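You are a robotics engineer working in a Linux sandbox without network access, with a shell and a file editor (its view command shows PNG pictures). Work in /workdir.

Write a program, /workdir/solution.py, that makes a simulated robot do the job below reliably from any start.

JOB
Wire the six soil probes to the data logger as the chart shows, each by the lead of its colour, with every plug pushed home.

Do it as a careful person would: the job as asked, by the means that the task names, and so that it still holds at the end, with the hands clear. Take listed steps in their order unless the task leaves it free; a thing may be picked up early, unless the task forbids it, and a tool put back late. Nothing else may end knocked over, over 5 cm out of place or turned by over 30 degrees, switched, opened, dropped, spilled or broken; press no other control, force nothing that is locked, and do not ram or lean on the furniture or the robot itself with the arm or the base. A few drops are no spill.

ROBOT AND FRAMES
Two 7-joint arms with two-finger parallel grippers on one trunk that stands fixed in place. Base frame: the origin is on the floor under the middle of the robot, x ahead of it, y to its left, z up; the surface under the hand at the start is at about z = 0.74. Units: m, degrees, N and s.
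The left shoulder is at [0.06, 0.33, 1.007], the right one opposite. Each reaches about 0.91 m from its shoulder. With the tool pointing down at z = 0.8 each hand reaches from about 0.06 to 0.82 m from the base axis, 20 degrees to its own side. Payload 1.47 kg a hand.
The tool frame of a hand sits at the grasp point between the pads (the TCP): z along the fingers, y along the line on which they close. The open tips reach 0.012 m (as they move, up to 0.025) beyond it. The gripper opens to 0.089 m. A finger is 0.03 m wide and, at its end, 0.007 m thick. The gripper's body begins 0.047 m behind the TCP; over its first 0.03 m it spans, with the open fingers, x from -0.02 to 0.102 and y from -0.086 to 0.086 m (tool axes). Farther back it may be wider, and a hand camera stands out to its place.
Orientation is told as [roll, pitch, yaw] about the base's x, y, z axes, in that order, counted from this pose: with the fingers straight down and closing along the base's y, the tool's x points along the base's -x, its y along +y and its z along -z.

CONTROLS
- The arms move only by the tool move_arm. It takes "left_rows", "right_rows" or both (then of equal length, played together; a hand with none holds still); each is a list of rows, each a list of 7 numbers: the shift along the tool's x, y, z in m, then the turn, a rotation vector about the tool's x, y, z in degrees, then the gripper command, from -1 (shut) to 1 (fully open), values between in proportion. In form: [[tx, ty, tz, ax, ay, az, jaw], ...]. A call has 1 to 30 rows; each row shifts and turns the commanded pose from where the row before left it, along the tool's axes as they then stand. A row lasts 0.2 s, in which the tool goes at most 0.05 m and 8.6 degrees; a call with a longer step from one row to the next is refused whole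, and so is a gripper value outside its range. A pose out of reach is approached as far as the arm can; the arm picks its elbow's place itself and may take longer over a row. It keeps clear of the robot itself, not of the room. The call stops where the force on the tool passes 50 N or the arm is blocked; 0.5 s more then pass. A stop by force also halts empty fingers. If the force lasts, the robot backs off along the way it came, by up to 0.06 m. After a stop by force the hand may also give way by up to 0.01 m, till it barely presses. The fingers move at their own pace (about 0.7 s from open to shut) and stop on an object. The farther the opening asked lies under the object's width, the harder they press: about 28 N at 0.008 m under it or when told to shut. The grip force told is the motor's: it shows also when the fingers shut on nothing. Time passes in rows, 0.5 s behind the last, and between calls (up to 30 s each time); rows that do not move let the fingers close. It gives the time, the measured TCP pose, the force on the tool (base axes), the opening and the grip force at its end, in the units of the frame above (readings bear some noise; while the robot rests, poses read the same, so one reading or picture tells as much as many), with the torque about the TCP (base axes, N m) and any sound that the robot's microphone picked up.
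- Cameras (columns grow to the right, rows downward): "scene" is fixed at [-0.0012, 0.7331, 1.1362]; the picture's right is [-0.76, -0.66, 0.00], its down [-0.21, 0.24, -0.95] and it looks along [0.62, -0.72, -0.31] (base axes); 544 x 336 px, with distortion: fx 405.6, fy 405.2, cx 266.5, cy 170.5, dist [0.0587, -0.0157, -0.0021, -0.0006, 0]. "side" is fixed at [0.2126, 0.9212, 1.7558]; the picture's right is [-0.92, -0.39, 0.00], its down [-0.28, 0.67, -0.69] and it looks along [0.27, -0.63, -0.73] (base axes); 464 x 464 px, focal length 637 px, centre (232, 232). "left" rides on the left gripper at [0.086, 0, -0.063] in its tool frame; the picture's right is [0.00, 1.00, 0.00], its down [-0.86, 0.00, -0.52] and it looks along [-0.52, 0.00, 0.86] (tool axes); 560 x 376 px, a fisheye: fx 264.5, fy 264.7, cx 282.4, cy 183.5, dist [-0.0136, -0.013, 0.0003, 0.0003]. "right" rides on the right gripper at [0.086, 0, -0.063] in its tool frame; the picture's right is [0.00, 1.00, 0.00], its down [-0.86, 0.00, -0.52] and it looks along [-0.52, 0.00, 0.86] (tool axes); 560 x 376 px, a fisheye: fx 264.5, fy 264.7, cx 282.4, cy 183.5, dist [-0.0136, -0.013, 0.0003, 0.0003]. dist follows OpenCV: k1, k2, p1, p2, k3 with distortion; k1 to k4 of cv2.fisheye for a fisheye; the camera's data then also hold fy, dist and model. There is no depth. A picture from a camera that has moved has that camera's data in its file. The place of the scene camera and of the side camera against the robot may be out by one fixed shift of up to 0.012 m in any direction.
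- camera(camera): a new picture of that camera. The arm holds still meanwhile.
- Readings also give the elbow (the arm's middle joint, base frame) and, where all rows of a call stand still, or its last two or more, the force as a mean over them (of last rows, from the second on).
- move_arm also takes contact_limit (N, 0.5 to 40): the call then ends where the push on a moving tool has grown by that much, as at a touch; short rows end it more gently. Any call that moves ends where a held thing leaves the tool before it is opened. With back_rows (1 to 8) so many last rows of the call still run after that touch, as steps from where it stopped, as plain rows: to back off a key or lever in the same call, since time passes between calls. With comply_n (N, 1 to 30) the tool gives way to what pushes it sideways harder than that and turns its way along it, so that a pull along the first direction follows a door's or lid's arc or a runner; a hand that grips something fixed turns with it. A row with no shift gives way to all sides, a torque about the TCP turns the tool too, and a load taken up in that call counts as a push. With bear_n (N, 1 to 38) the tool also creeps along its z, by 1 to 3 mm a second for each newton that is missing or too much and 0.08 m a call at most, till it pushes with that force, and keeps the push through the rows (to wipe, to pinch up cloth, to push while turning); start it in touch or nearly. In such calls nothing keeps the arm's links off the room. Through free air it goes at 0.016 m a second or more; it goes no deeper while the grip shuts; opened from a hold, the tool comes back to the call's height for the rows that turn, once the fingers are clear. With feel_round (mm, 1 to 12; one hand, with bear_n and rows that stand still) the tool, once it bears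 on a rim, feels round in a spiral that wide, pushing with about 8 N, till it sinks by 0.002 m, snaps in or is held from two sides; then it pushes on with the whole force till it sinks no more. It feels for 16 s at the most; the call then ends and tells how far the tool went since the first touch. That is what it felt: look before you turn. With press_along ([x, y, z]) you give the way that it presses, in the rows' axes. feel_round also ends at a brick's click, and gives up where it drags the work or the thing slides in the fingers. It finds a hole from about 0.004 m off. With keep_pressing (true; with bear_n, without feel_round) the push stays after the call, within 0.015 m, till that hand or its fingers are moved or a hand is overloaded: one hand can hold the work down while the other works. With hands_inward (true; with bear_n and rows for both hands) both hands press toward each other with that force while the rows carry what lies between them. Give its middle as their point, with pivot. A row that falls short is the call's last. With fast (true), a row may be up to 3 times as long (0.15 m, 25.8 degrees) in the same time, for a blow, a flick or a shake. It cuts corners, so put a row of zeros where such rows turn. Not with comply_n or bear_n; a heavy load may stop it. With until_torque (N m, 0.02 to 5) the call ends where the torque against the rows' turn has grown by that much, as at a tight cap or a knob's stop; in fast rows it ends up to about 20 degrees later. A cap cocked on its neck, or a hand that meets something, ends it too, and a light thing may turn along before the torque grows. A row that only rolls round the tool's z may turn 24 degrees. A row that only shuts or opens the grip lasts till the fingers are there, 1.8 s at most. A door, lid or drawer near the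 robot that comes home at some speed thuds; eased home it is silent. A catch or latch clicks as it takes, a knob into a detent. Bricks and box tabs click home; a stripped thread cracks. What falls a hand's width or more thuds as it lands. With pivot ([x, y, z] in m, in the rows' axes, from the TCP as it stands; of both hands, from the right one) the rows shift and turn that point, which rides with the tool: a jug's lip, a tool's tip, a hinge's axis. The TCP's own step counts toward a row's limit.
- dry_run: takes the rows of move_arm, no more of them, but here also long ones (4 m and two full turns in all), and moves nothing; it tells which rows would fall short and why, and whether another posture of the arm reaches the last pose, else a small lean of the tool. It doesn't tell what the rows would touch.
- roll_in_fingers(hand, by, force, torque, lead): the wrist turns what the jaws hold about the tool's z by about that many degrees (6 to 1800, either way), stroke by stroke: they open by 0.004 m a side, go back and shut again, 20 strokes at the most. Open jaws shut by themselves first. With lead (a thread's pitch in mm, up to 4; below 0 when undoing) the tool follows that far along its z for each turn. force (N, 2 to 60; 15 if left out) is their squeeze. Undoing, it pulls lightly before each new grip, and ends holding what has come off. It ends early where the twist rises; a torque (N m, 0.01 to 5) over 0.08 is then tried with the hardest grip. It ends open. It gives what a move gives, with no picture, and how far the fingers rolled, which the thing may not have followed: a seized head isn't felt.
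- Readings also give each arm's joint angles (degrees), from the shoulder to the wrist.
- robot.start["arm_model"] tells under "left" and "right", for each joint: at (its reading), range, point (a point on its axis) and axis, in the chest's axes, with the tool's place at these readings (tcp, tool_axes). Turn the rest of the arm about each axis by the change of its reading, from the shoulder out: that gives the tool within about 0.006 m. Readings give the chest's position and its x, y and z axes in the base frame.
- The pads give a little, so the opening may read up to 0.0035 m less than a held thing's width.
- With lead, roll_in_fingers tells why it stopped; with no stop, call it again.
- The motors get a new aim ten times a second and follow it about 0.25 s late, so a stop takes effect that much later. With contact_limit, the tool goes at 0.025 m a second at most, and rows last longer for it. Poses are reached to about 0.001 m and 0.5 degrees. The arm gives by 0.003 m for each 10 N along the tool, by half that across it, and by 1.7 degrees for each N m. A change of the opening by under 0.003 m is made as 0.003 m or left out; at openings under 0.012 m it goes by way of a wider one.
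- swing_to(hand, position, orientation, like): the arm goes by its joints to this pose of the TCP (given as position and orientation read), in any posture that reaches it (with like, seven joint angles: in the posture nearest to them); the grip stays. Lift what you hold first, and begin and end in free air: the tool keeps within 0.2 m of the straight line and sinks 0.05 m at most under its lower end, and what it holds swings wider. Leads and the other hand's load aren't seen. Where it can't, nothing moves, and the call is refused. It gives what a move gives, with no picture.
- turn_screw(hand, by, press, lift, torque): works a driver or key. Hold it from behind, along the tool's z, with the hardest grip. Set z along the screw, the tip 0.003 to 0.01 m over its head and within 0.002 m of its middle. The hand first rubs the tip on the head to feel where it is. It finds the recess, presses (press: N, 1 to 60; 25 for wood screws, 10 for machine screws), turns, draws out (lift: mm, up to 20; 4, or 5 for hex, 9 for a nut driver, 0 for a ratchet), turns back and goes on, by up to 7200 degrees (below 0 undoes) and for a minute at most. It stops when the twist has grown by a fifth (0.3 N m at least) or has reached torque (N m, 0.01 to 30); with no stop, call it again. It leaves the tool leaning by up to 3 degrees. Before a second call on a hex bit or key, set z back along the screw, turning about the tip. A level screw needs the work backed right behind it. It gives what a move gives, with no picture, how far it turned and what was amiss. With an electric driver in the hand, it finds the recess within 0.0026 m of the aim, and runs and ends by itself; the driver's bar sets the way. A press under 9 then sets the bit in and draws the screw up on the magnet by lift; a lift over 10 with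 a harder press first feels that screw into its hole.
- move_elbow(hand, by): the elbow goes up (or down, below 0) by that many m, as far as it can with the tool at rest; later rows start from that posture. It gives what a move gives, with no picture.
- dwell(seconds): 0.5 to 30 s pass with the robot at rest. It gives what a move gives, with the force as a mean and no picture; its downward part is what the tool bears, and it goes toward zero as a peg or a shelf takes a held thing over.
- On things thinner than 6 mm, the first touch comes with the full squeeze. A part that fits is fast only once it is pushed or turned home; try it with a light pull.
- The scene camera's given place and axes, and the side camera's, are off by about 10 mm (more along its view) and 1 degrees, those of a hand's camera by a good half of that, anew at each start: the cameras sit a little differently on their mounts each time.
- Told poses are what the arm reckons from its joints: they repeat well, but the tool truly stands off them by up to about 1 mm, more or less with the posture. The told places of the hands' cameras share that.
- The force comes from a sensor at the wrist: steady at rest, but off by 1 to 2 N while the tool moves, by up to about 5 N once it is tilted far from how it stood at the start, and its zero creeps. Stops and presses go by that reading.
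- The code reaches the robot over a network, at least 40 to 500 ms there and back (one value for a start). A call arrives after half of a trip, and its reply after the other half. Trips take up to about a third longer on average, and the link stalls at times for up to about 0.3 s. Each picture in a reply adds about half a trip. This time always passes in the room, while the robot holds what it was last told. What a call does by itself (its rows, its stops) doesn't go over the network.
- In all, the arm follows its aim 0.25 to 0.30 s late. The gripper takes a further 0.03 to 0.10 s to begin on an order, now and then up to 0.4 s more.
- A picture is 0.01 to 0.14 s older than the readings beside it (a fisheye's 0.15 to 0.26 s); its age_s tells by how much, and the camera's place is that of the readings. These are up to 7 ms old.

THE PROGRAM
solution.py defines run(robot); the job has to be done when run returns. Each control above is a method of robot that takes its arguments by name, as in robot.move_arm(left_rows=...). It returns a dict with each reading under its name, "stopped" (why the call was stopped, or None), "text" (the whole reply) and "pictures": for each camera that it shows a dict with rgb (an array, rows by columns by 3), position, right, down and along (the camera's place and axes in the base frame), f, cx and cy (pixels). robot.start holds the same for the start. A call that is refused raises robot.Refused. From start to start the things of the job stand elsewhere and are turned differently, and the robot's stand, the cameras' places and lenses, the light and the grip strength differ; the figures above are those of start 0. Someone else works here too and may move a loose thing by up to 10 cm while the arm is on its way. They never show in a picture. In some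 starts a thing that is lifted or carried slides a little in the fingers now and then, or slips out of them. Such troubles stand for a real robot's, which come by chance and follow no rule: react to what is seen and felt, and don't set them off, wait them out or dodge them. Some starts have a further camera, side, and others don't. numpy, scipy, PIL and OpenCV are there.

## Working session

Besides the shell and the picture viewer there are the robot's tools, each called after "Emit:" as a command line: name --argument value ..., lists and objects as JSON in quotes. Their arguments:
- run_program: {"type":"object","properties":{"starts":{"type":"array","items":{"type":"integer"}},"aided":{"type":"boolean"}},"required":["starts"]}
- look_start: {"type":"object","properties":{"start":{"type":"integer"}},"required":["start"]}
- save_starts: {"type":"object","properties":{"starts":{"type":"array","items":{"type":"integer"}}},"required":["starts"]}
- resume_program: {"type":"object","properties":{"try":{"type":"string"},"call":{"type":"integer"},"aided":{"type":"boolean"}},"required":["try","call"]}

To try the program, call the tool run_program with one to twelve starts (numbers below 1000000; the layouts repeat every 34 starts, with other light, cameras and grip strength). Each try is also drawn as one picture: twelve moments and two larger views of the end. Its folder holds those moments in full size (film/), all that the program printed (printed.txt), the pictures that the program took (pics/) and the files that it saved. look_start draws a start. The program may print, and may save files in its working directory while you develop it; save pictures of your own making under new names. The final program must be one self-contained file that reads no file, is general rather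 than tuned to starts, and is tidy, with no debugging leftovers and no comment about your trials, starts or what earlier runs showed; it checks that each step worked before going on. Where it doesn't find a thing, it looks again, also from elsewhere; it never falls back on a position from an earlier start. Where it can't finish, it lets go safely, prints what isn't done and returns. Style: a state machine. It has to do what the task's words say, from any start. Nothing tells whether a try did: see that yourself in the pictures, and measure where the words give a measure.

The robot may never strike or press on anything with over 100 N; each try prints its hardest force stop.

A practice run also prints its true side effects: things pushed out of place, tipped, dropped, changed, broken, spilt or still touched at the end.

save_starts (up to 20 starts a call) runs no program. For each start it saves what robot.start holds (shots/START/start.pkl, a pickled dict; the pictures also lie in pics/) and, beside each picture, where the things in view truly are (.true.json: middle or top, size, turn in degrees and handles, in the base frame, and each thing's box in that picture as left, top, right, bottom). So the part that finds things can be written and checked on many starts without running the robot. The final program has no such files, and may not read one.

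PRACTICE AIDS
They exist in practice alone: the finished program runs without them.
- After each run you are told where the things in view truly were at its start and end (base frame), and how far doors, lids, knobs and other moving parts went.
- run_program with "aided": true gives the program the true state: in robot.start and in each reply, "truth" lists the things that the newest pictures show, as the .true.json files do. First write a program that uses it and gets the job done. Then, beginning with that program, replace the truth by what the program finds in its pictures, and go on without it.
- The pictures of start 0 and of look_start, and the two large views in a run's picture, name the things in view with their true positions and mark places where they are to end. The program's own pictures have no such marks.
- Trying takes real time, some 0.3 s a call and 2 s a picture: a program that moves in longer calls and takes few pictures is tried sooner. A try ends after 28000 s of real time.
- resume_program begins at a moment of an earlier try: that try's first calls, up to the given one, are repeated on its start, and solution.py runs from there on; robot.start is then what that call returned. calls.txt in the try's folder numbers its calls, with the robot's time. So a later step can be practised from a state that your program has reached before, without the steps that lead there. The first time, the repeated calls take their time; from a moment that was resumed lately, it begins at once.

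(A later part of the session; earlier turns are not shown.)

Emit:
run_program --starts '[97,67,44,45,47,35,38,46,52,53,55,56]'

```text
start 97: the program ran to its end; ended at 1249 s after 533 calls; force stops 0; side effects: none; picture: runs/076_start97/film.png
truly, at the start (base frame, m): probe lead middle [0.387, 0.315, 0.744]; probe plug middle [0.321, 0.168, 0.746], turned 4.0 degrees; probe plug middle [0.361, 0.156, 0.746], turned 19.0 degrees; probe lead middle [0.466, 0.474, 0.743]; probe plug middle [0.433, 0.317, 0.747], turned -45.0 degrees; probe plug middle [0.471, 0.314, 0.746], turned 132.0 degrees; probe lead middle [0.38, 0.313, 0.744]; probe plug middle [0.433, 0.164, 0.746], turned -158.0 degrees; probe plug middle [0.469, 0.177, 0.746], turned -158.0 degrees; probe lead middle [0.377, -0.094, 0.743]; probe plug middle [0.337, 0.068, 0.746], turned -172.0 degrees; probe plug middle [0.375, 0.06, 0.746], turned 6.0 degrees; probe lead middle [0.446, -0.117, 0.742]; probe plug middle [0.419, 0.041, 0.746], turned 127.0 degrees; probe plug middle [0.456, 0.043, 0.746], turned 25.0 degrees; probe lead middle [0.52, -0.099, 0.742]
truly, at the end (base frame, m): probe lead middle [0.465, 0.37, 0.764]; probe plug middle [0.599, 0.502, 0.785], turned -113.0 degrees; probe plug middle [0.568, 0.223, 0.785], turned 92.0 degrees; probe lead middle [0.447, 0.373, 0.756]; probe plug middle [0.599, 0.432, 0.785], turned 98.0 degrees; probe plug middle [0.569, 0.268, 0.785], turned -124.0 degrees; probe lead middle [0.45, 0.258, 0.765]; probe plug middle [0.565, 0.133, 0.785], turned 93.0 degrees; probe plug middle [0.598, 0.362, 0.785], turned 72.0 degrees; probe lead middle [0.456, 0.021, 0.771]; probe plug middle [0.574, -0.04, 0.785],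 turned 79.0 degrees; probe plug middle [0.566, 0.177, 0.785], turned 89.0 degrees; probe lead middle [0.409, -0.029, 0.757]; probe plug middle [0.563, 0.043, 0.785], turned -61.0 degrees; probe plug middle [0.562, -0.109, 0.785], turned -85.0 degrees; probe lead middle [0.425, -0.027, 0.76]
 0 not done 534 calls 1208 s

start 67: the program ran to its end; ended at 1442 s after 604 calls; force stops 0; side effects: none; picture: runs/076_start67/film.png
truly, at the start (base frame, m): probe lead middle [0.464, 0.443, 0.744]; probe plug middle [0.388, 0.304, 0.746], turned 169.0 degrees; probe plug middle [0.431, 0.282, 0.746], turned 152.0 degrees; probe lead middle [0.483, 0.463, 0.744]; probe plug middle [0.463, 0.283, 0.747], turned -172.0 degrees; probe plug middle [0.508, 0.336, 0.746], turned 158.0 degrees; probe lead middle [0.557, 0.449, 0.742]; probe plug middle [0.54, 0.29, 0.746], turned 4.0 degrees; probe plug middle [0.577, 0.29, 0.746], turned 179.0 degrees; probe lead middle [0.373, 0.023, 0.742]; probe plug middle [0.413, 0.179, 0.746], turned -21.0 degrees; probe plug middle [0.449, 0.165, 0.746], turned -21.0 degrees; probe lead middle [0.448, -0.098, 0.742]; probe plug middle [0.455, 0.062, 0.746], turned -2.0 degrees; probe plug middle [0.493, 0.056, 0.746], turned 163.0 degrees; probe lead middle [0.566, -0.148, 0.742]
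truly, at the end (base frame, m): probe lead middle [0.471, 0.335, 0.759]; probe plug middle [0.602, 0.479, 0.785], turned -89.0 degrees; probe plug middle [0.606, 0.217, 0.785], turned -95.0 degrees; probe lead middle [0.461, 0.326, 0.76]; probe plug middle [0.609, 0.41, 0.785], turned -87.0 degrees; probe plug middle [0.607, 0.262, 0.785], turned -94.0 degrees; probe lead middle [0.489, 0.294, 0.758]; probe plug middle [0.603, 0.128, 0.785], turned 89.0 degrees; probe plug middle [0.615, 0.34, 0.785], turned 96.0 degrees; probe lead middle [0.472, 0.025, 0.76]; probe plug middle [0.593, -0.059, 0.785], turned -82.0 degrees; probe plug middle [0.604, 0.172, 0.785], turned 87.0 degrees; probe lead middle [0.457, -0.048, 0.758]; probe plug middle [0.598, -0.128, 0.785], turned 88.0 degrees; probe plug middle [0.6, 0.038, 0.785], turned -91.0 degrees; probe lead middle [0.538, -0.063, 0.768]
 0 not done 605 calls 1303 s

start 44: the program ran to its end; ended at 1419 s after 647 calls; force stops 0; side effects: none; picture: runs/076_start44/film.png
truly, at the start (base frame, m): probe lead middle [0.381, 0.406, 0.742]; probe plug middle [0.355, 0.248, 0.746], turned 167.0 degrees; probe plug middle [0.393, 0.246, 0.746], turned 7.0 degrees; probe lead middle [0.316, 0.209, 0.742]; probe plug middle [0.359, 0.054, 0.746], turned -158.0 degrees; probe plug middle [0.394, 0.069, 0.746], turned -158.0 degrees; probe lead middle [0.471, 0.28, 0.742]; probe plug middle [0.497, 0.121, 0.746], turned -174.0 degrees; probe plug middle [0.534, 0.132, 0.746], turned 26.0 degrees; probe lead middle [0.353, -0.272, 0.742]; probe plug middle [0.328, -0.113, 0.746], turned 49.0 degrees; probe plug middle [0.366, -0.112, 0.746], turned 111.0 degrees; probe lead middle [0.46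, -0.188, 0.744]; probe plug middle [0.404, -0.035, 0.747], turned 12.0 degrees; probe plug middle [0.443, -0.031, 0.747], turned -102.0 degrees; probe lead middle [0.433, -0.174, 0.745]
truly, at the end (base frame, m): probe lead middle [0.454, 0.262, 0.763]; probe plug middle [0.584, 0.393, 0.785], turned 131.0 degrees; probe plug middle [0.575, 0.124, 0.785], turned 112.0 degrees; probe lead middle [0.432, 0.252, 0.758]; probe plug middle [0.58, 0.323, 0.785], turned -96.0 degrees; probe plug middle [0.576, 0.168, 0.785], turned 91.0 degrees; probe lead middle [0.427, 0.151, 0.759]; probe plug middle [0.571, 0.034, 0.785], turned 91.0 degrees; probe plug middle [0.577, 0.253, 0.785], turned 90.0 degrees; probe lead middle [0.466, -0.09, 0.764]; probe plug middle [0.583, -0.146, 0.785], turned 81.0 degrees; probe plug middle [0.573, 0.078, 0.785], turned 87.0 degrees; probe lead middle [0.419, -0.144, 0.759]; probe plug middle [0.567, -0.056, 0.785], turned -92.0 degrees; probe plug middle [0.575, -0.216, 0.785], turned 46.0 degrees; probe lead middle [0.436, -0.144, 0.759]
 0 not done 648 calls 1275 s

start 45: the program ran to its end; ended at 3596 s after 1418 calls; force stops 0; side effects: none; picture: runs/076_start45/film.png
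truly, at the start (base frame, m): probe lead middle [0.478, 0.278, 0.742]; probe plug middle [0.381, 0.15, 0.746], turned 84.0 degrees; probe plug middle [0.414, 0.131, 0.746], turned 97.0 degrees; probe lead middle [0.43, 0.214, 0.745]; probe plug middle [0.405, 0.058, 0.746], turned 173.0 degrees; probe plug middle [0.443, 0.056, 0.746], turned 14.0 degrees; probe lead middle [0.587, 0.29, 0.742]; probe plug middle [0.558, 0.134, 0.746], turned 160.0 degrees; probe plug middle [0.596, 0.13, 0.746], turned 6.0 degrees; probe lead middle [0.376, -0.26, 0.746]; probe plug middle [0.363, -0.105, 0.746], turned -14.0 degrees; probe plug middle [0.416, -0.098, 0.747], turned -10.0 degrees; probe lead middle [0.411, -0.23, 0.743]; probe plug middle [0.452, -0.072, 0.746], turned -21.0 degrees; probe plug middle [0.486, -0.091, 0.746], turned -15.0 degrees; probe lead middle [0.563, -0.247, 0.742]
truly, at the end (base frame, m): probe lead middle [0.481, 0.236, 0.758]; probe plug middle [0.624, 0.116, 0.785], turned -101.0 degrees; probe plug middle [0.613, 0.378, 0.785], turned 104.0 degrees; probe lead middle [0.492, 0.258, 0.759]; probe plug middle [0.625, 0.309, 0.785], turned -143.0 degrees; probe plug middle [0.623, 0.161, 0.785], turned 94.0 degrees; probe lead middle [0.499, 0.122, 0.757]; probe plug middle [0.637, 0.24, 0.785], turned 102.0 degrees; probe plug middle [0.625, 0.025, 0.785], turned 95.0 degrees; probe lead middle [0.578, -0.03, 0.77]; probe plug middle [0.609, -0.146, 0.785], turned -88.0 degrees; probe plug middle [0.625, 0.071, 0.785], turned -88.0 degrees; probe lead middle [0.526, -0.061, 0.763]; probe plug middle [0.628, -0.064, 0.785], turned -91.0 degrees; probe plug middle [0.609, -0.216, 0.785], turned -89.0 degrees; probe lead middle [0.511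, -0.167, 0.774]
REGRIP: the purple plug doesn't go home
REGRIP: the purple plug doesn't go home
REGRIP: the purple plug doesn't go home
REGRIP: the purple plug doesn't go home
 1 not done 1419 calls 2947 s

start 47: the program ran to its end; ended at 1340 s after 617 calls; force stops 0; side effects: none; picture: runs/076_start47/film.png
truly, at the start (base frame, m): probe lead middle [0.405, 0.369, 0.74]; probe plug middle [0.439, 0.211, 0.746], turned -160.0 degrees; probe plug middle [0.475, 0.224, 0.746], turned -160.0 degrees; probe lead middle [0.565, 0.409, 0.742]; probe plug middle [0.53, 0.259, 0.746], turned 128.0 degrees; probe plug middle [0.566, 0.246, 0.746], turned -2.0 degrees; probe lead middle [0.608, 0.258, 0.742]; probe plug middle [0.55, 0.111, 0.746], turned 145.0 degrees; probe plug middle [0.585, 0.097, 0.746], turned -11.0 degrees; probe lead middle [0.478, -0.085, 0.742]; probe plug middle [0.434, 0.063, 0.746], turned 39.0 degrees; probe plug middle [0.469, 0.078, 0.746], turned -174.0 degrees; probe lead middle [0.561, -0.205, 0.744]; probe plug middle [0.518, -0.05, 0.747], turned 10.0 degrees; probe plug middle [0.554, -0.045, 0.747], turned 4.0 degrees; probe lead middle [0.582, -0.173, 0.744]
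truly, at the end (base frame, m): probe lead middle [0.523, 0.286, 0.763]; probe plug middle [0.635, 0.441, 0.785], turned -73.0 degrees; probe plug middle [0.655, 0.167, 0.785], turned -95.0 degrees; probe lead middle [0.504, 0.283, 0.76]; probe plug middle [0.657, 0.212, 0.785], turned 97.0 degrees; probe plug middle [0.655, 0.374, 0.785], turned 113.0 degrees; probe lead middle [0.551, 0.208, 0.764]; probe plug middle [0.651, 0.077, 0.785], turned -93.0 degrees; probe plug middle [0.676, 0.307, 0.785], turned 108.0 degrees; probe lead middle [0.541, -0.002, 0.761]; probe plug middle [0.692, -0.103, 0.785], turned 84.0 degrees; probe plug middle [0.653, 0.122, 0.785], turned -22.0 degrees; probe lead middle [0.538, -0.124, 0.759]; probe plug middle [0.646, -0.013, 0.785], turned -91.0 degrees; probe plug middle [0.687, -0.172, 0.785], turned -87.0 degrees; probe lead middle [0.567, -0.12, 0.76]
GRIP: the fingers don't get the yellow plug alone
GRIP: the fingers don't get the yellow plug alone
GRIP: the fingers don't get the yellow plug alone
 0 not done 618 calls 1275 s

start 35: the program ran to its end; ended at 1581 s after 660 calls; force stops 0; side effects: none; picture: runs/076_start35/film.png
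truly, at the start (base frame, m): probe lead middle [0.305, 0.198, 0.742]; probe plug middle [0.317, 0.038, 0.746], turned -169.0 degrees; probe plug middle [0.355, 0.045, 0.746], turned -169.0 degrees; probe lead middle [0.453, 0.228, 0.743]; probe plug middle [0.404, 0.073, 0.747], turned -136.0 degrees; probe plug middle [0.446, 0.068, 0.747], turned -34.0 degrees; probe lead middle [0.406, 0.138, 0.743]; probe plug middle [0.465, -0.016, 0.746], turned -161.0 degrees; probe plug middle [0.496, 0.01, 0.746], turned 32.0 degrees; probe lead middle [0.369, -0.242, 0.744]; probe plug middle [0.318, -0.088, 0.746], turned -164.0 degrees; probe plug middle [0.354, -0.085, 0.746], turned -176.0 degrees; probe lead middle [0.381, -0.234, 0.744]; probe plug middle [0.41, -0.076, 0.746], turned 156.0 degrees; probe plug middle [0.448, -0.087, 0.746], turned 165.0 degrees; probe lead middle [0.553, -0.288, 0.742]
truly, at the end (base frame, m): probe lead middle [0.444, 0.151, 0.761]; probe plug middle [0.57, 0.292, 0.785], turned -85.0 degrees; probe plug middle [0.572, 0.019, 0.785], turned 98.0 degrees; probe lead middle [0.424, 0.142, 0.757]; probe plug middle [0.572, 0.063, 0.785], turned -84.0 degrees; probe plug middle [0.58, 0.223, 0.785], turned -85.0 degrees; probe lead middle [0.434, 0.048, 0.757]; probe plug middle [0.572, -0.071, 0.785], turned 91.0 degrees; probe plug middle [0.589, 0.153, 0.785], turned 99.0 degrees; probe lead middle [0.481, -0.225, 0.762]; probe plug middle [0.567, -0.262, 0.785], turned 98.0 degrees; probe plug middle [0.571, -0.027, 0.785], turned 92.0 degrees; probe lead middle [0.44, -0.28, 0.759]; probe plug middle [0.577, -0.331, 0.785], turned 71.0 degrees; probe plug middle [0.57, -0.161, 0.785], turned -88.0 degrees; probe lead middle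 [0.525, -0.294, 0.757]
GRIP: the fingers don't get the purple plug alone
GRIP: the yellow plug is not held well enough to be pushed
GRIP: the fingers don't get the purple plug alone
 0 not done 661 calls 1293 s

start 38: the program ran to its end; ended at 1366 s after 559 calls; force stops 0; side effects: none; picture: runs/076_start38/film.png
truly, at the start (base frame, m): probe lead middle [0.432, 0.302, 0.742]; probe plug middle [0.369, 0.154, 0.746], turned 154.0 degrees; probe plug middle [0.405, 0.143, 0.746], turned -6.0 degrees; probe lead middle [0.537, 0.274, 0.745]; probe plug middle [0.461, 0.134, 0.746], turned -17.0 degrees; probe plug middle [0.497, 0.119, 0.746], turned -21.0 degrees; probe lead middle [0.556, 0.37, 0.742]; probe plug middle [0.528, 0.212, 0.746], turned 143.0 degrees; probe plug middle [0.566, 0.21, 0.746], turned 5.0 degrees; probe lead middle [0.431, -0.147, 0.742]; probe plug middle [0.374, 0.003, 0.746], turned 16.0 degrees; probe plug middle [0.41, 0.012, 0.746], turned 179.0 degrees; probe lead middle [0.425, -0.193, 0.745]; probe plug middle [0.477, -0.04, 0.747], turned 167.0 degrees; probe plug middle [0.504, -0.059, 0.746], turned 162.0 degrees; probe lead middle [0.535, -0.099, 0.742]
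truly, at the end (base frame, m): probe lead middle [0.472, 0.293, 0.763]; probe plug middle [0.581, 0.431, 0.785], turned -86.0 degrees; probe plug middle [0.613, 0.173, 0.785], turned 95.0 degrees; probe lead middle [0.459, 0.303, 0.758]; probe plug middle [0.616, 0.218, 0.785], turned -98.0 degrees; probe plug middle [0.592, 0.362, 0.785], turned 104.0 degrees; probe lead middle [0.464, 0.191, 0.762]; probe plug middle [0.607, 0.083, 0.785], turned 87.0 degrees; probe plug middle [0.603, 0.293, 0.785], turned 99.0 degrees; probe lead middle [0.5, -0.056, 0.768]; probe plug middle [0.597, -0.103, 0.785], turned -87.0 degrees; probe plug middle [0.61, 0.128, 0.785], turned 74.0 degrees; probe lead middle [0.47, -0.098, 0.761]; probe plug middle [0.599, -0.173, 0.785], turned 40.0 degrees; probe plug middle [0.6, -0.006, 0.785], turned 85.0 degrees; probe lead middle [0.549, -0.134, 0.76]
 0 not done 560 calls 1166 s

start 46: the program ran to its end; ended at 1430 s after 567 calls; force stops 0; side effects: none; picture: runs/076_start46/film.png
truly, at the start (base frame, m): probe lead middle [0.394, 0.275, 0.737]; probe plug middle [0.416, 0.115, 0.746], turned -164.0 degrees; probe plug middle [0.453, 0.126, 0.746], turned -162.0 degrees; probe lead middle [0.448, 0.173, 0.743]; probe plug middle [0.493, 0.019, 0.746], turned -155.0 degrees; probe plug middle [0.53, 0.035, 0.746], turned -153.0 degrees; probe lead middle [0.617, 0.233, 0.742]; probe plug middle [0.575, 0.078, 0.746], turned 162.0 degrees; probe plug middle [0.613, 0.073, 0.746], turned 2.0 degrees; probe lead middle [0.472, -0.271, 0.742]; probe plug middle [0.438, -0.114, 0.746], turned 12.0 degrees; probe plug middle [0.476, -0.111, 0.746], turned 178.0 degrees; probe lead middle [0.569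, -0.269, 0.742]; probe plug middle [0.514, -0.118, 0.746], turned 38.0 degrees; probe plug middle [0.551, -0.109, 0.746], turned 162.0 degrees; probe lead middle [0.585, -0.173, 0.745]
truly, at the end (base frame, m): probe lead middle [0.536, 0.192, 0.759]; probe plug middle [0.654, 0.333, 0.785], turned -83.0 degrees; probe plug middle [0.663, 0.061, 0.785], turned -95.0 degrees; probe lead middle [0.509, 0.18, 0.76]; probe plug middle [0.664, 0.106, 0.785], turned 92.0 degrees; probe plug middle [0.662, 0.264, 0.785], turned -86.0 degrees; probe lead middle [0.524, 0.117, 0.758]; probe plug middle [0.661, -0.029, 0.784], turned 92.0 degrees; probe plug middle [0.671, 0.194, 0.785], turned 99.0 degrees; probe lead middle [0.527, -0.093, 0.759]; probe plug middle [0.664, -0.209, 0.785], turned 78.0 degrees; probe plug middle [0.662, 0.016, 0.785], turned 86.0 degrees; probe lead middle [0.511, -0.189, 0.76]; probe plug middle [0.653, -0.278, 0.785], turned -74.0 degrees; probe plug middle [0.658, -0.119, 0.785], turned 87.0 degrees; probe lead middle [0.535, -0.203, 0.759]
 0 not done 568 calls 1190 s

start 52: the program ran to its end; ended at 1532 s after 757 calls; force stops 0; side effects: none; picture: runs/076_start52/film.png
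truly, at the start (base frame, m): probe lead middle [0.336, 0.215, 0.742]; probe plug middle [0.339, 0.054, 0.746], turned 178.0 degrees; probe plug middle [0.377, 0.06, 0.746], turned 18.0 degrees; probe lead middle [0.46, 0.357, 0.742]; probe plug middle [0.422, 0.201, 0.746], turned 154.0 degrees; probe plug middle [0.46, 0.197, 0.746], turned 13.0 degrees; probe lead middle [0.502, 0.259, 0.742]; probe plug middle [0.439, 0.114, 0.746], turned 146.0 degrees; probe plug middle [0.474, 0.099, 0.746], turned -15.0 degrees; probe lead middle [0.375, -0.2, 0.742]; probe plug middle [0.346, -0.042, 0.746], turned 37.0 degrees; probe plug middle [0.384, -0.039, 0.746], turned 148.0 degrees; probe lead middle [0.426, -0.151, 0.742]; probe plug middle [0.414, 0.004, 0.746], turned 164.0 degrees; probe plug middle [0.452, 0.01, 0.746], turned -11.0 degrees; probe lead middle [0.497, -0.24, 0.742]
truly, at the end (base frame, m): probe lead middle [0.435, 0.238, 0.76]; probe plug middle [0.564, 0.38, 0.785], turned -103.0 degrees; probe plug middle [0.555, 0.117, 0.785], turned 100.0 degrees; probe lead middle [0.44, 0.224, 0.758]; probe plug middle [0.548, 0.162, 0.785], turned 146.0 degrees; probe plug middle [0.609, 0.326, 0.785], turned -51.0 degrees; probe lead middle [0.514, 0.227, 0.75]; probe plug middle [0.651, 0.27, 0.784], turned 134.0 degrees; probe plug middle [0.672, 0.233, 0.747], turned -75.0 degrees; probe lead middle [0.436, -0.055, 0.759]; probe plug middle [0.581, -0.159, 0.785], turned -80.0 degrees; probe plug middle [0.562, 0.073, 0.785], turned 85.0 degrees; probe lead middle [0.443, -0.116, 0.762]; probe plug middle [0.569, -0.228, 0.785], turned -22.0 degrees; probe plug middle [0.583, -0.061, 0.785], turned -80.0 degrees; probe lead middle [0.445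, -0.15, 0.758]
REGRIP: the left arm fell short of its goal
FEEL: the left arm was stopped on its way
FEEL: the left arm was stopped on its way
FEEL: the left arm was stopped on its way
REGRIP: the green plug doesn't go home
 2 not done 758 calls 1347 s

start 53: the program ran to its end; ended at 1386 s after 640 calls; force stops 0; side effects: none; picture: runs/076_start53/film.png
truly, at the start (base frame, m): probe lead middle [0.415, 0.341, 0.743]; probe plug middle [0.392, 0.181, 0.746], turned 169.0 degrees; probe plug middle [0.43, 0.18, 0.746], turned 3.0 degrees; probe lead middle [0.442, 0.17, 0.742]; probe plug middle [0.44, 0.01, 0.746], turned 103.0 degrees; probe plug middle [0.477, 0.013, 0.746], turned 117.0 degrees; probe lead middle [0.579, 0.28, 0.742]; probe plug middle [0.528, 0.128, 0.746], turned 158.0 degrees; probe plug middle [0.566, 0.12, 0.746], turned -2.0 degrees; probe lead middle [0.467, -0.294, 0.744]; probe plug middle [0.391, -0.154, 0.746], turned 174.0 degrees; probe plug middle [0.425, -0.137, 0.746], turned -161.0 degrees; probe lead middle [0.448, -0.3, 0.744]; probe plug middle [0.474, -0.139, 0.747], turned -173.0 degrees; probe plug middle [0.51, -0.154, 0.746], turned 172.0 degrees; probe lead middle [0.561, -0.168, 0.742]
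truly, at the end (base frame, m): probe lead middle [0.506, 0.197, 0.759]; probe plug middle [0.629, 0.341, 0.785], turned 155.0 degrees; probe plug middle [0.631, 0.058, 0.785], turned 91.0 degrees; probe lead middle [0.49, 0.186, 0.757]; probe plug middle [0.634, 0.271, 0.785], turned 121.0 degrees; probe plug middle [0.631, 0.102, 0.785], turned 92.0 degrees; probe lead middle [0.503, 0.085, 0.768]; probe plug middle [0.639, 0.201, 0.785], turned 97.0 degrees; probe plug middle [0.629, -0.033, 0.785], turned 87.0 degrees; probe lead middle [0.539, -0.156, 0.781]; probe plug middle [0.631, -0.208, 0.785], turned 89.0 degrees; probe plug middle [0.629, 0.012, 0.785], turned 91.0 degrees; probe lead middle [0.476, -0.208, 0.76]; probe plug middle [0.627, -0.123, 0.785], turned -93.0 degrees; probe plug middle [0.63, -0.278, 0.785], turned 86.0 degrees; probe lead middle [0.503, -0.213, 0.76]
CARRY: the purple plug has slipped out of the fingers
GRIP: the fingers don't get the white plug alone
GRIP: the white plug is not held well enough to be pushed
PUT_DOWN: the hand with the white plug is held back
GRIP: the fingers don't get the white plug alone
 0 not done 641 calls 1319 s

start 55: the program ran to its end; ended at 1783 s after 830 calls; force stops 0; side effects: none; picture: runs/076_start55/film.png
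truly, at the start (base frame, m): probe lead middle [0.393, 0.256, 0.743]; probe plug middle [0.326, 0.107, 0.747], turned 88.0 degrees; probe plug middle [0.364, 0.101, 0.747], turned -17.0 degrees; probe lead middle [0.443, 0.278, 0.744]; probe plug middle [0.405, 0.123, 0.746], turned 164.0 degrees; probe plug middle [0.443, 0.118, 0.746], turned -180.0 degrees; probe lead middle [0.5, 0.3, 0.742]; probe plug middle [0.492, 0.141, 0.746], turned -173.0 degrees; probe plug middle [0.531, 0.142, 0.746], turned 27.0 degrees; probe lead middle [0.29, -0.135, 0.732]; probe plug middle [0.329, 0.02, 0.746], turned -24.0 degrees; probe plug middle [0.364, 0.005, 0.746], turned -24.0 degrees; probe lead middle [0.426, -0.246, 0.743]; probe plug middle [0.404, -0.086, 0.746], turned 28.0 degrees; probe plug middle [0.441, -0.086, 0.747], turned -123.0 degrees; probe lead middle [0.475, -0.121, 0.743]
truly, at the end (base frame, m): probe lead middle [0.452, 0.239, 0.765]; probe plug middle [0.552, 0.38, 0.785], turned 95.0 degrees; probe plug middle [0.568, 0.113, 0.785], turned 94.0 degrees; probe lead middle [0.417, 0.253, 0.756]; probe plug middle [0.569, 0.158, 0.785], turned -90.0 degrees; probe plug middle [0.552, 0.31, 0.785], turned 133.0 degrees; probe lead middle [0.416, 0.12, 0.757]; probe plug middle [0.571, 0.023, 0.785], turned 95.0 degrees; probe plug middle [0.553, 0.24, 0.785], turned 93.0 degrees; probe lead middle [0.423, -0.033, 0.763]; probe plug middle [0.546, -0.152, 0.785], turned -94.0 degrees; probe plug middle [0.571, 0.068, 0.785], turned -87.0 degrees; probe lead middle [0.415, -0.14, 0.755]; probe plug middle [0.542, -0.222, 0.785], turned 52.0 degrees; probe plug middle [0.573, -0.067, 0.785], turned -88.0 degrees; probe lead middle [0.462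, -0.158, 0.773]
GRIP: the fingers don't get the yellow plug alone
 0 not done 831 calls 1553 s

start 56: the program ran to its end; ended at 1360 s after 594 calls; force stops 0; side effects: none; picture: runs/076_start56/film.png
truly, at the start (base frame, m): probe lead middle [0.344, 0.364, 0.742]; probe plug middle [0.329, 0.204, 0.746], turned 171.0 degrees; probe plug middle [0.367, 0.204, 0.746], turned 11.0 degrees; probe lead middle [0.461, 0.261, 0.742]; probe plug middle [0.43, 0.103, 0.746], turned 166.0 degrees; probe plug middle [0.468, 0.1, 0.746], turned 6.0 degrees; probe lead middle [0.537, 0.372, 0.742]; probe plug middle [0.504, 0.214, 0.746], turned 165.0 degrees; probe plug middle [0.542, 0.211, 0.746], turned 5.0 degrees; probe lead middle [0.365, -0.09, 0.742]; probe plug middle [0.317, 0.064, 0.746], turned 18.0 degrees; probe plug middle [0.355, 0.071, 0.746], turned -177.0 degrees; probe lead middle [0.496, -0.147, 0.744]; probe plug middle [0.418, -0.006, 0.746], turned 20.0 degrees; probe plug middle [0.453, 0.008, 0.747], turned 0.0 degrees; probe lead middle [0.493, -0.103, 0.744]
truly, at the end (base frame, m): probe lead middle [0.469, 0.305, 0.763]; probe plug middle [0.595, 0.442, 0.785], turned 93.0 degrees; probe plug middle [0.592, 0.166, 0.785], turned -88.0 degrees; probe lead middle [0.442, 0.312, 0.755]; probe plug middle [0.591, 0.211, 0.785], turned -95.0 degrees; probe plug middle [0.591, 0.372, 0.785], turned 91.0 degrees; probe lead middle [0.444, 0.186, 0.757]; probe plug middle [0.594, 0.076, 0.785], turned 92.0 degrees; probe plug middle [0.587, 0.302, 0.785], turned -102.0 degrees; probe lead middle [0.438, 0.021, 0.757]; probe plug middle [0.544, -0.107, 0.785], turned -72.0 degrees; probe plug middle [0.593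, 0.121, 0.785], turned 86.0 degrees; probe lead middle [0.505, -0.156, 0.759]; probe plug middle [0.548, -0.177, 0.785], turned 75.0 degrees; probe plug middle [0.596, -0.014, 0.785], turned -88.0 degrees; probe lead middle [0.51, -0.157, 0.761]
 0 not done 595 calls 1182 s
```

```bash
cd /workdir; cat sl.py | head -40; python sl.py 076_start45 | cut -c1-330
```

```text
import sys,re,glob
run=sys.argv[1]; a=int(sys.argv[2]) if len(sys.argv)>2 else 0; b=int(sys.argv[3]) if len(sys.argv)>3 else 99999
n=0; last=None; push=[]; line=''
def flush():
    global line
    if line: print(line)
    line=''
for l in open(sorted(glob.glob(f'/workdir/runs/{run}'))[-1]+'/out.txt'):
    m=re.match(r'  #(\d+)',l)
    if m:
        n=int(m.group(1))
        if a<=n<=b and 'left the t' in l: line+=' SLIP'
        if a<=n<=b and 'snap' in l: line+=' SNAP'
        continue
    l=re.sub(r' +',' ',re.sub(r' \(cpu.*','',l.rstrip()))
    if l.startswith(' == PLAN'):
        v=[[float(x) for x in g.split()] for g in re.findall(r'\[(.*?)\]',l)]
        if last is None: last=v; print('boxes',[(round(x[0],3),round(x[1],3),x[3]) for x in v])
        for i,(p,q) in enumerate(zip(last,v)):
            if abs(p[0]-q[0])+abs(p[1]-q[1])>0.002 or abs(p[3]-q[3])>1:
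                if a<=n<=b: line+=f' BOX{i} {1000*(q[0]-p[0]):+.0f} {1000*(q[1]-p[1]):+.0f} {q[3]-p[3]:+.1f}'
                last[i]=q
        continue
    if not a<=n<=b: continue
    if l.startswith((' == GRIP',' == RAKE')):
        flush(); m=re.match(r' == (\w+) (\w+) \[ ?(\S+) (\S+) \S+ ?\] yaw (\S+) sc (\S+) c (\S+) > (\S+) (\w)\w+ sw (\S+) grip (.*?) roll (\S+)( spot)?',l); g=m.groups()
        line=f"{n} {g[1]} {float(g[2]):.3f},{float(g[3]):.3f},{g[4]} c{g[6]} >{g[7]} {g[8]}{g[9]} {g[10].replace(' ','') if g[0]=='GRIP' else 'RAKE'}"+(f' r{g[11]}' if g[11] not in ('0','None','0/12') else '')+(' relay' if g[12] else '')
    elif l.startswith(' depth'): line+=f' d{float(l.split()[1])*1000:.1f}'+('' if len(l.split())<5 else f'({max(float(l.split()[2]),float(l.split()[3])):.1f}|{float(l.split()[4]):.0f})')
    elif l.startswith(' push'): line+=f' {float(l.split()[2]):.1f}'
    elif l.startswith(' moved'): line+=f' MOVED{float(l.split()[1])*1000:.0f}' if float(l.split()[1])>0.004 else ''
    elif l.startswith(' seen'): line+=' @'+l.split()[3]
    elif l.startswith((' == SEARCH',' == REGRIP',' == INSPECT',' == FINISH')): line+=' '+l.split()[1]
    elif not l.startswith(' '): line+=f' !{n} '+l[:70]
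flush()
boxes [(0.637, 0.311, 9.7), (0.634, 0.05, 0.0), (0.621, -0.217, -0.1)]
45 yellow 0.405,0.059,-91 c0.03 >0.1 l-60 (7,0,9,0) d0.6(0.2|0) d6.5(3.2|-5) SNAP 14.4
83 red 0.416,0.132,-120 c0.02 >0.0 l-60 (7,0,9,0) d6.0(3.7|1) 9.4 10.5 SNAP 14.5
511 green 0.595,0.133,-96 c0.25 >0.2 l-60 RAKE
524 purple 0.577,-0.089,92 c0.17 >2.2 l-60 (0,-12,9,0) relay
556 purple 0.513,-0.033,92 c0.02 >2.2 r-60 (7,0,9,2) d2.7(0.9|3) d5.5(4.4|2) 9.3 9.9 10.7 12.9 SNAP 15.6
598 white 0.485,-0.092,75 c0.03 >2.1 r-60 (7,0,9,0) d5.2(4.2|1) 13.3 SNAP 15.2
631 blue 0.362,-0.106,78 c0.12 >2.0 r-60 (7,0,9,0) r7/12 d5.8(2.6|4) 10.8 SNAP 15.1
668 green 0.537,0.137,-106 c0.24 >0.2 r-60 (0,0,-32,4) relay
699 green 0.516,0.183,-99 c0.02 >0.2 l-60 (7,0,9,0) r-14/12 d4.2(3.9|1) 8.9 10.1 SNAP 14.0
736 green 0.584,0.136,-99 c0.18 >1.3 l-60 (0,16,9,0) relay
766 green 0.539,0.134,-99 c0.04 >1.3 r-25 (7,0,9,0) r-7/12 d5.6(5.2|5) SNAP 14.4
809 blue 0.413,-0.079,105 c0.02 >1.2 l10 (3,0,9,0) d2.4(-0.4|2) d4.3(4.2|1) 9.7 SNAP 14.4
847 red 0.417,0.222,-100 c0.12 >1.1 l-60 (3,0,9,0) r-7/12 d-1.2(0.1|0) d-1.1(0.0|0) d4.2(3.0|2) 6.6 7.3 8.1 8.7 9.1 REGRIP @-3.6 SNAP 15.1
897 purple 0.514,-0.129,82 c0.09 >1.4 l10 (3,0,9,0) d2.6(3.8|1) 8.3 9.1 10.3 11.1 11.5 REGRIP @-3.6 12.2 12.5 12.7 13.3 13.5 REGRIP @-3.3 12.0 12.3 12.8 13.3 13.5 REGRIP @-3.5 11.8 12.1 12.5 12.9 13.5 REGRIP @-3.6 11.5 11.8 12.1 12.7 13.1 REGRIP @-3.7 11.6 12.0 12.3 12.7 12.9 REGRIP @-4.0 10.4 10.8 11.0 11.4 11.9 REGRIP @-3.8 11
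1012 white 0.610,0.074,-20 c0.26 >1.5 l10 RAKE
1024 white 0.570,0.098,-5 c0.10 >1.5 r-25 (12,0,9,0) r-20/12 d4.7(3.5|3) 9.5 10.6 11.4 14.4 SNAP 16.5
1065 yellow 0.469,0.169,-96 c0.20 >1.0 l-60 (0,0,32,0) relay
1091 yellow 0.444,0.228,-103 c0.03 >1.0 l-60 (7,0,9,0) d0.2(0.4|-0) d6.2(3.9|-4) 8.8 9.8 10.4 SNAP 14.2 INSPECT @0.8 @1.5 @0.8 @1.3 @1.1 @0.8 @1.5 @-4.1 @1.6 @0.8 @0.7 @1.6 REGRIP @-4.5 9.5 10.4 10.5 11.0 11.7 REGRIP @-3.9 11.0 11.4 12.0 12.3 12.5 REGRIP @-3.6 10.5 11.2 11.6 11.8 12.2 REGRIP @-3.5 11.0 11.4 12.1 12.5 12.7 REGRIP
```

```bash
cd /workdir && python sl.py 076_start52 | cut -c1-400
```

```text
boxes [(0.577, 0.327, 19.2), (0.578, 0.052, 9.1), (0.581, -0.23, -9.7)]
45 red 0.339,0.057,-82 c0.02 >0.0 l-60 (7,0,9,0) d4.3(4.6|1) 7.9 10.3 SNAP 12.9
86 purple 0.471,-0.082,91 c0.02 >2.2 r-60 (7,0,9,0) d4.8(4.6|5) 10.0 10.8 13.0 SNAP 15.2
123 blue 0.347,-0.043,93 c0.03 >2.0 l10 (12,0,9,0) d4.6(3.9|3) 9.8 11.0 12.8 SNAP 15.7
160 yellow 0.461,0.199,-96 c0.11 >0.1 l-60 (7,0,9,0) d4.0(2.9|-2) 8.0 8.7 11.6 SNAP 22.6 BOX0 +2 +0 -0.2
199 white 0.413,0.003,88 c0.03 >2.1 r-60 (7,0,9,0) d4.4(4.7|2) 10.1 11.5 SNAP 15.6
236 green 0.475,0.101,-114 c0.07 >0.2 l-60 (7,0,9,0) r-14/12 d1.8(4.5|1) 8.1 13.8 20.7 REGRIP MOVED12 @-4.5 14.1 19.3 REGRIP MOVED8 @-3.9 14.5 19.5 REGRIP MOVED10 @-4.5 15.7 REGRIP MOVED5 @-4.0 15.6 REGRIP MOVED5 @-4.5 11.9 12.0 12.0 12.0 12.0 REGRIP !301 REGRIP: the left arm fell short of its goal BOX0 +25 +6 +12.7
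309 green 0.443,0.127,-102 c0.13 >0.2 l-60 (7,0,9,0) r-20/6 !331 FEEL: the left arm was stopped on its way
351 green 0.485,0.107,-12 c0.05 >0.2 l10 (7,0,9,0) r-7/12 !373 FEEL: the left arm was stopped on its way
391 green 0.528,0.280,64 c0.02 >0.2 l10 (7,0,9,0) r-7/12 !413 FEEL: the left arm was stopped on its way
433 green 0.476,0.261,79 c0.02 >0.2 l10 (7,0,9,0) r-7/12 d4.5(4.7|1) 11.8 17.8 REGRIP MOVED6 @-4.7 15.3 REGRIP MOVED6 @-5.6 14.4 19.3 REGRIP MOVED10 @-5.6 !477 REGRIP: the green plug doesn't go home BOX0 +16 +2 +9.1
483 purple 0.510,-0.092,85 c0.01 >1.4 l10 (3,0,9,0) d5.3(6.0|1) 10.8 SNAP 15.0
517 white 0.450,-0.005,89 c0.01 >1.5 l10 (7,0,9,0) r-7/12 d4.3(4.9|1) 9.6 10.5 SNAP 14.6
554 yellow 0.409,0.198,-71 c0.20 >1.0 l-60 (0,0,-16,0) relay
584 yellow 0.459,0.160,-71 c0.04 >1.0 r-25 (7,0,9,0) d5.1(3.1|1) 10.7 11.8 SNAP 16.4
619 red 0.374,0.093,-101 c0.04 >1.1 r-25 (7,0,9,0) r-7/12 d3.9(3.5|1) 11.7 SNAP 14.1 BOX1 -1 +1 +0.0
656 blue 0.393,0.000,110 c0.01 >1.2 l10 (3,0,9,0) d5.0(3.1|3) 10.7 11.7 SNAP 15.5 BOX1 +2 -0 -0.2 SEARCH SEARCH SEARCH SEARCH SEARCH SEARCH SEARCH FINISH !757 Not done: the green plug is not home in its planter. !757 Not done: the green plug is not home in its logger.
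```

```bash
cd /workdir && cat lg.sh; ./lg.sh 076_start45 915 960 230
```

```text
#!/bin/bash
# lg.sh RUN from to : compact log
awk -v a=$2 -v b=$3 '/^  #/{n=substr($1,2)+0} n>=a&&n<=b' runs/$1*/out.txt | sed -E 's/q \[([^]]*), (-?[0-9]+)\]/q7 \2/; s/stopped in row ([0-9]+) \((left|right) hand\): the force on the tool ch[a-z ]*/STOP\1/; s/move_ //; s/, / /g' | cut -c1-${4:-170}
  #915 l 15 [0.5774 -0.0174 0.8607] [0.1 -2.3 0.1] q7 -135 F [-0.4 0.3 -0.5] gap 0.0128 t 2520.9 
  #916 l 2 [0.5772 -0.0175 0.8606] [0.1 -2.4 0.1] q7 -135 F [-0.5 0.4 -0.6] gap 0.0128 t 2522.1 
 == AIM  (cpu 226)
  #917 camera left
  moved 0.000452391488828749
 == FEEL  (cpu 226)
  #918 l 5 [0.5934 -0.0171 0.8061] [0.2 -2.8 0.1] q7 -134 F [-0.7 0.5 -0.4] gap 0.0128 t 2526.7 
  #919 l 13 [0.6002 -0.0176 0.8055] [-0.4 -2.4 0.1] q7 -136 F [-1.6 1.1 -0.4] gap 0.0128 t 2529.7 >> STOP11
  #920 l 4 [0.5991 -0.0171 0.8054] [-0.6 -2.3 -0.3] q7 -136 F [-1.6 -2.7 -0.4] gap 0.0128 t 2531.3 
  depth 0.002607296071783357 3.7999994653991904 3.1995221519146946 0.9016972881223301
 == PUSH  (cpu 226)
  #921 l 8 [0.606 -0.0175 0.8055] [-0.4 -2.1 -0.1] q7 -136 F [-11.9 1.6 4.4] gap 0.0128 t 2533.8 
  push 11.662234680468043 8.296393914098427 [-11.1994  -1.1059   4.8   ]
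  #922 l 8 [0.6069 -0.0173 0.8047] [-0.5 -1.8 -0.2] q7 -136 F [-12.1 -0.7 1.3] gap 0.0128 t 2536.2 
  push 12.287234680468043 9.084475010501448 [-11.4006   1.194    1.7   ]
  #923 l 8 [0.6082 -0.0172 0.8045] [-0.6 -1.6 -0.4] q7 -137 F [-13.6 -1.5 2.1] gap 0.0128 t 2538.6 
  push 12.912234680468043 10.307950858252237 [-12.9011   1.9932   2.5   ]
  #924 l 8 [0.6087 -0.0172 0.804] [-0.6 -2.3 -0.4] q7 -136 F [-12.4 -2.5 1.1] gap 0.0128 t 2541.1 
  push 13.537234680468043 11.06780793072697 [-11.7016   2.9938   1.5   ]
  #925 l 8 [0.6094 -0.0177 0.8039] [-0.6 -1.7 0.3] q7 -136 F [-14.0 -0.8 3.7] gap 0.0128 t 2543.5 
  push 14.162234680468043 11.548686115425431 [-13.3007   1.2929   4.1   ]
 == REGRIP  (cpu 226)
  #926 l 1 [0.6095 -0.0176 0.8039] [-0.7 -1.6 0.3] q7 -136 F [0.0 1.0 0.0] gap 0.0216 t 2545.6 
  #927 l 5 [0.592 -0.0122 0.8491] [0.0 -2.4 0.8] q7 -135 F [-0.2 0.9 -0.2] gap 0.0216 t 2547.4 
  #928 l 3 [0.5857 -0.0172 0.8493] [-0.7 -1.6 0.3] q7 -135 F [0.1 1.1 0.1] gap 0.0216 t 2548.8 
  #929 camera left
  moved 0.0003865361735945415
  seen 1 4 -3.6 0.99
  #930 l 4 [0.6076 -0.0176 0.8019] [-0.2 -3.1 -0.1] q7 -135 F [-0.3 1.2 0.1] gap 0.0216 t 2552.8 
  #931 l 1 [0.6076 -0.0176 0.8019] [-0.2 -3.1 0.0] q7 -135 F [-0.1 0.9 0.2] gap 0.0128 t 2554.2 
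 == PUSH  (cpu 226)
  #932 l 8 [0.6089 -0.018 0.801] [0.1 -2.5 0.2] q7 -135 F [-10.5 4.3 4.1] gap 0.0128 t 2556.6 
  push 11.261134002981265 12.194648296310794 [-10.1965  -3.1116   4.    ]
  #933 l 8 [0.6093 -0.0181 0.8009] [-0.1 -2.3 0.5] q7 -134 F [-9.8 1.9 3.0] gap 0.0128 t 2559.0 
  push 11.886134002981265 12.531586345385007 [-9.4992 -0.7108  2.9   ]
  #934 l 8 [0.6095 -0.0181 0.8008] [-0.2 -2.2 1.1] q7 -134 F [-12.1 1.9 4.0] gap 0.0128 t 2561.5 
  push 12.511134002981265 12.695979454154287 [-11.7992  -0.7134   3.9   ]
  #935 l 8 [0.6103 -0.0185 0.8011] [-0.1 -1.7 0.9] q7 -134 F [-12.7 1.4 3.5] gap 0.0128 t 2563.9 
  push 13.136134002981265 13.338695409357388 [-12.3998  -0.2141   3.4   ]
  #936 l 8 [0.6106 -0.0185 0.801] [0.0 -1.2 1.5] q7 -134 F [-14.0 1.4 3.3] gap 0.0128 t 2566.3 
  push 13.761134002981265 13.468839290150235 [-13.6998  -0.2156   3.2   ]
 == REGRIP  (cpu 226)
  #937 l 1 [0.6105 -0.0185 0.8009] [0.0 -1.2 1.4] q7 -134 F [0.0 1.1 -0.3] gap 0.0224 t 2567.9 
  #938 l 5 [0.5936 -0.0143 0.8461] [-0.3 -2.3 1.9] q7 -133 F [-0.1 1.2 -0.1] gap 0.0224 t 2569.8 
  #939 l 3 [0.5865 -0.0186 0.846] [0.0 -1.2 1.4] q7 -133 F [-0.1 1.1 -0.1] gap 0.0224 t 2571.2 
  #940 camera left
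  moved 0.00048695701862423675
  seen 1 4 -3.3 1.00
  #941 l 4 [0.6075 -0.0173 0.8019] [0.0 -3.0 0.3] q7 -134 F [-0.6 1.2 0.1] gap 0.0224 t 2575.1 
  #942 l 1 [0.6073 -0.0178 0.802] [-0.1 -3.0 0.2] q7 -134 F [-0.6 0.0 0.1] gap 0.0128 t 2576.3 
 == PUSH  (cpu 226)
  #943 l 8 [0.6088 -0.0184 0.8009] [0.4 -2.0 0.3] q7 -134 F [-11.2 2.5 3.1] gap 0.0128 t 2578.7 
  push 11.559236949886378 12.03566576338938 [-10.5964  -1.3288   3.    ]
  #944 l 8 [0.6093 -0.0184 0.8011] [0.2 -1.4 0.8] q7 -134 F [-11.8 1.3 2.5] gap 0.0128 t 2581.2 
  push 12.184236949886378 12.341116653138243 [-11.1997  -0.1304   2.4   ]
  #945 l 8 [0.6097 -0.0185 0.8008] [0.1 -1.5 1.0] q7 -134 F [-13.0 0.5 4.0] gap 0.0128 t 2583.6 
  push 12.809236949886378 12.771604455772499 [-12.4019   0.6663   3.9   ]
  #946 l 8 [0.6104 -0.0187 0.801] [0.1 -1.1 1.4] q7 -134 F [-14.3 0.4 3.2] gap 0.0128 t 2586.0 
  push 13.434236949886378 13.336128024521932 [-13.7021   0.7628   3.1   ]
  #947 l 8 [0.6107 -0.0186 0.8009] [-0.1 -0.7 1.5] q7 -134 F [-12.9 -1.6 2.3] gap 0.0128 t 2588.5 
  push 14.059236949886378 13.504779613249113 [-12.3076   2.7666   2.2   ]
 == REGRIP  (cpu 226)
  #948 l 1 [0.6106 -0.0186 0.8007] [-0.1 -0.7 1.5] q7 -134 F [-0.1 1.0 -0.1] gap 0.0224 t 2590.1 
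  #949 l 5 [0.5945 -0.014 0.846] [0.2 -1.5 1.9] q7 -133 F [-0.2 0.9 -0.2] gap 0.0224 t 2591.9 
  #950 l 3 [0.5876 -0.0186 0.8457] [0.0 -0.5 1.5] q7 -133 F [-0.2 0.9 0.0] gap 0.0224 t 2593.4 
  #951 camera left
  moved 0.00040681790653001286
  seen 1 4 -3.5 0.99
  #952 l 4 [0.6075 -0.0175 0.8022] [-0.2 -3.2 0.2] q7 -133 F [-0.1 1.1 -0.3] gap 0.0224 t 2597.2 
  #953 l 1 [0.6075 -0.0177 0.8022] [-0.2 -3.2 0.2] q7 -133 F [0.1 0.5 -0.2] gap 0.0128 t 2598.6 
 == PUSH  (cpu 226)
  #954 l 8 [0.6088 -0.0184 0.8016] [0.1 -2.3 0.4] q7 -134 F [-11.9 3.8 4.2] gap 0.0128 t 2601.1 
  push 11.05820017422484 11.776519992524989 [-11.7894  -2.7461   4.5   ]
  #955 l 8 [0.6092 -0.0182 0.8015] [0.0 -2.0 0.3] q7 -134 F [-10.6 0.1 1.7] gap 0.0128 t 2603.5 
  push 11.68320017422484 12.08326117509294 [-10.5038   0.959    2.    ]
  #956 l 8 [0.6096 -0.0181 0.8012] [0.0 -2.0 0.5] q7 -134 F [-11.9 0.7 2.2] gap 0.0128 t 2605.9 
  push 12.30820017422484 12.483229329844246 [-11.8015   0.3539   2.5   ]
  #957 l 8 [0.61 -0.0184 0.8011] [0.0 -2.0 1.0] q7 -133 F [-13.4 0.2 2.8] gap 0.0128 t 2608.3 
  push 12.93320017422484 12.878919540620634 [-13.3034   0.848    3.1   ]
  #958 l 8 [0.6107 -0.0187 0.8011] [-0.2 -1.8 1.0] q7 -133 F [-12.4 -1.0 2.2] gap 0.0128 t 2610.8 
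  push 13.55820017422484 13.51520573179212 [-12.3081   2.0519   2.5   ]
 == REGRIP  (cpu 226)
  #959 l 1 [0.6108 -0.0186 0.8011] [-0.3 -1.7 1.0] q7 -133 F [-0.5 1.0 -0.4] gap 0.0224 t 2612.4 
  #960 l 5 [0.5936 -0.0137 0.8467] [-0.1 -2.9 1.7] q7 -132 F [-0.1 1.1 -0.3] gap 0.0224 t 2614.2 
```

```bash
cd /workdir && cat mix.py; python mix.py 076_start45:917 076_start45:929 076_start45:940 076_start45:951
```

```text
import sys
from dev import *
# mix.py run:n[:x0,y0,x1,y1] ... -> v/a.png
ims=[]
for a in sys.argv[1:]:
    p=a.split(':'); V={v.n:v for v in views(p[0])}; n=min(V,key=lambda k:abs(k-int(p[1]))); im=V[n].rgb[::-1,::-1]
    c=[int(x) for x in p[2].split(',')] if len(p)>2 else (0,0,560,376)
    im=im[c[1]:c[3],c[0]:c[2]]; s=590/im.shape[1]; im=cv2.resize(im,(590,396),interpolation=cv2.INTER_CUBIC)
    ims.append(label(im,f'{p[0][-7:]} {n}'))
save(ims,2)
```

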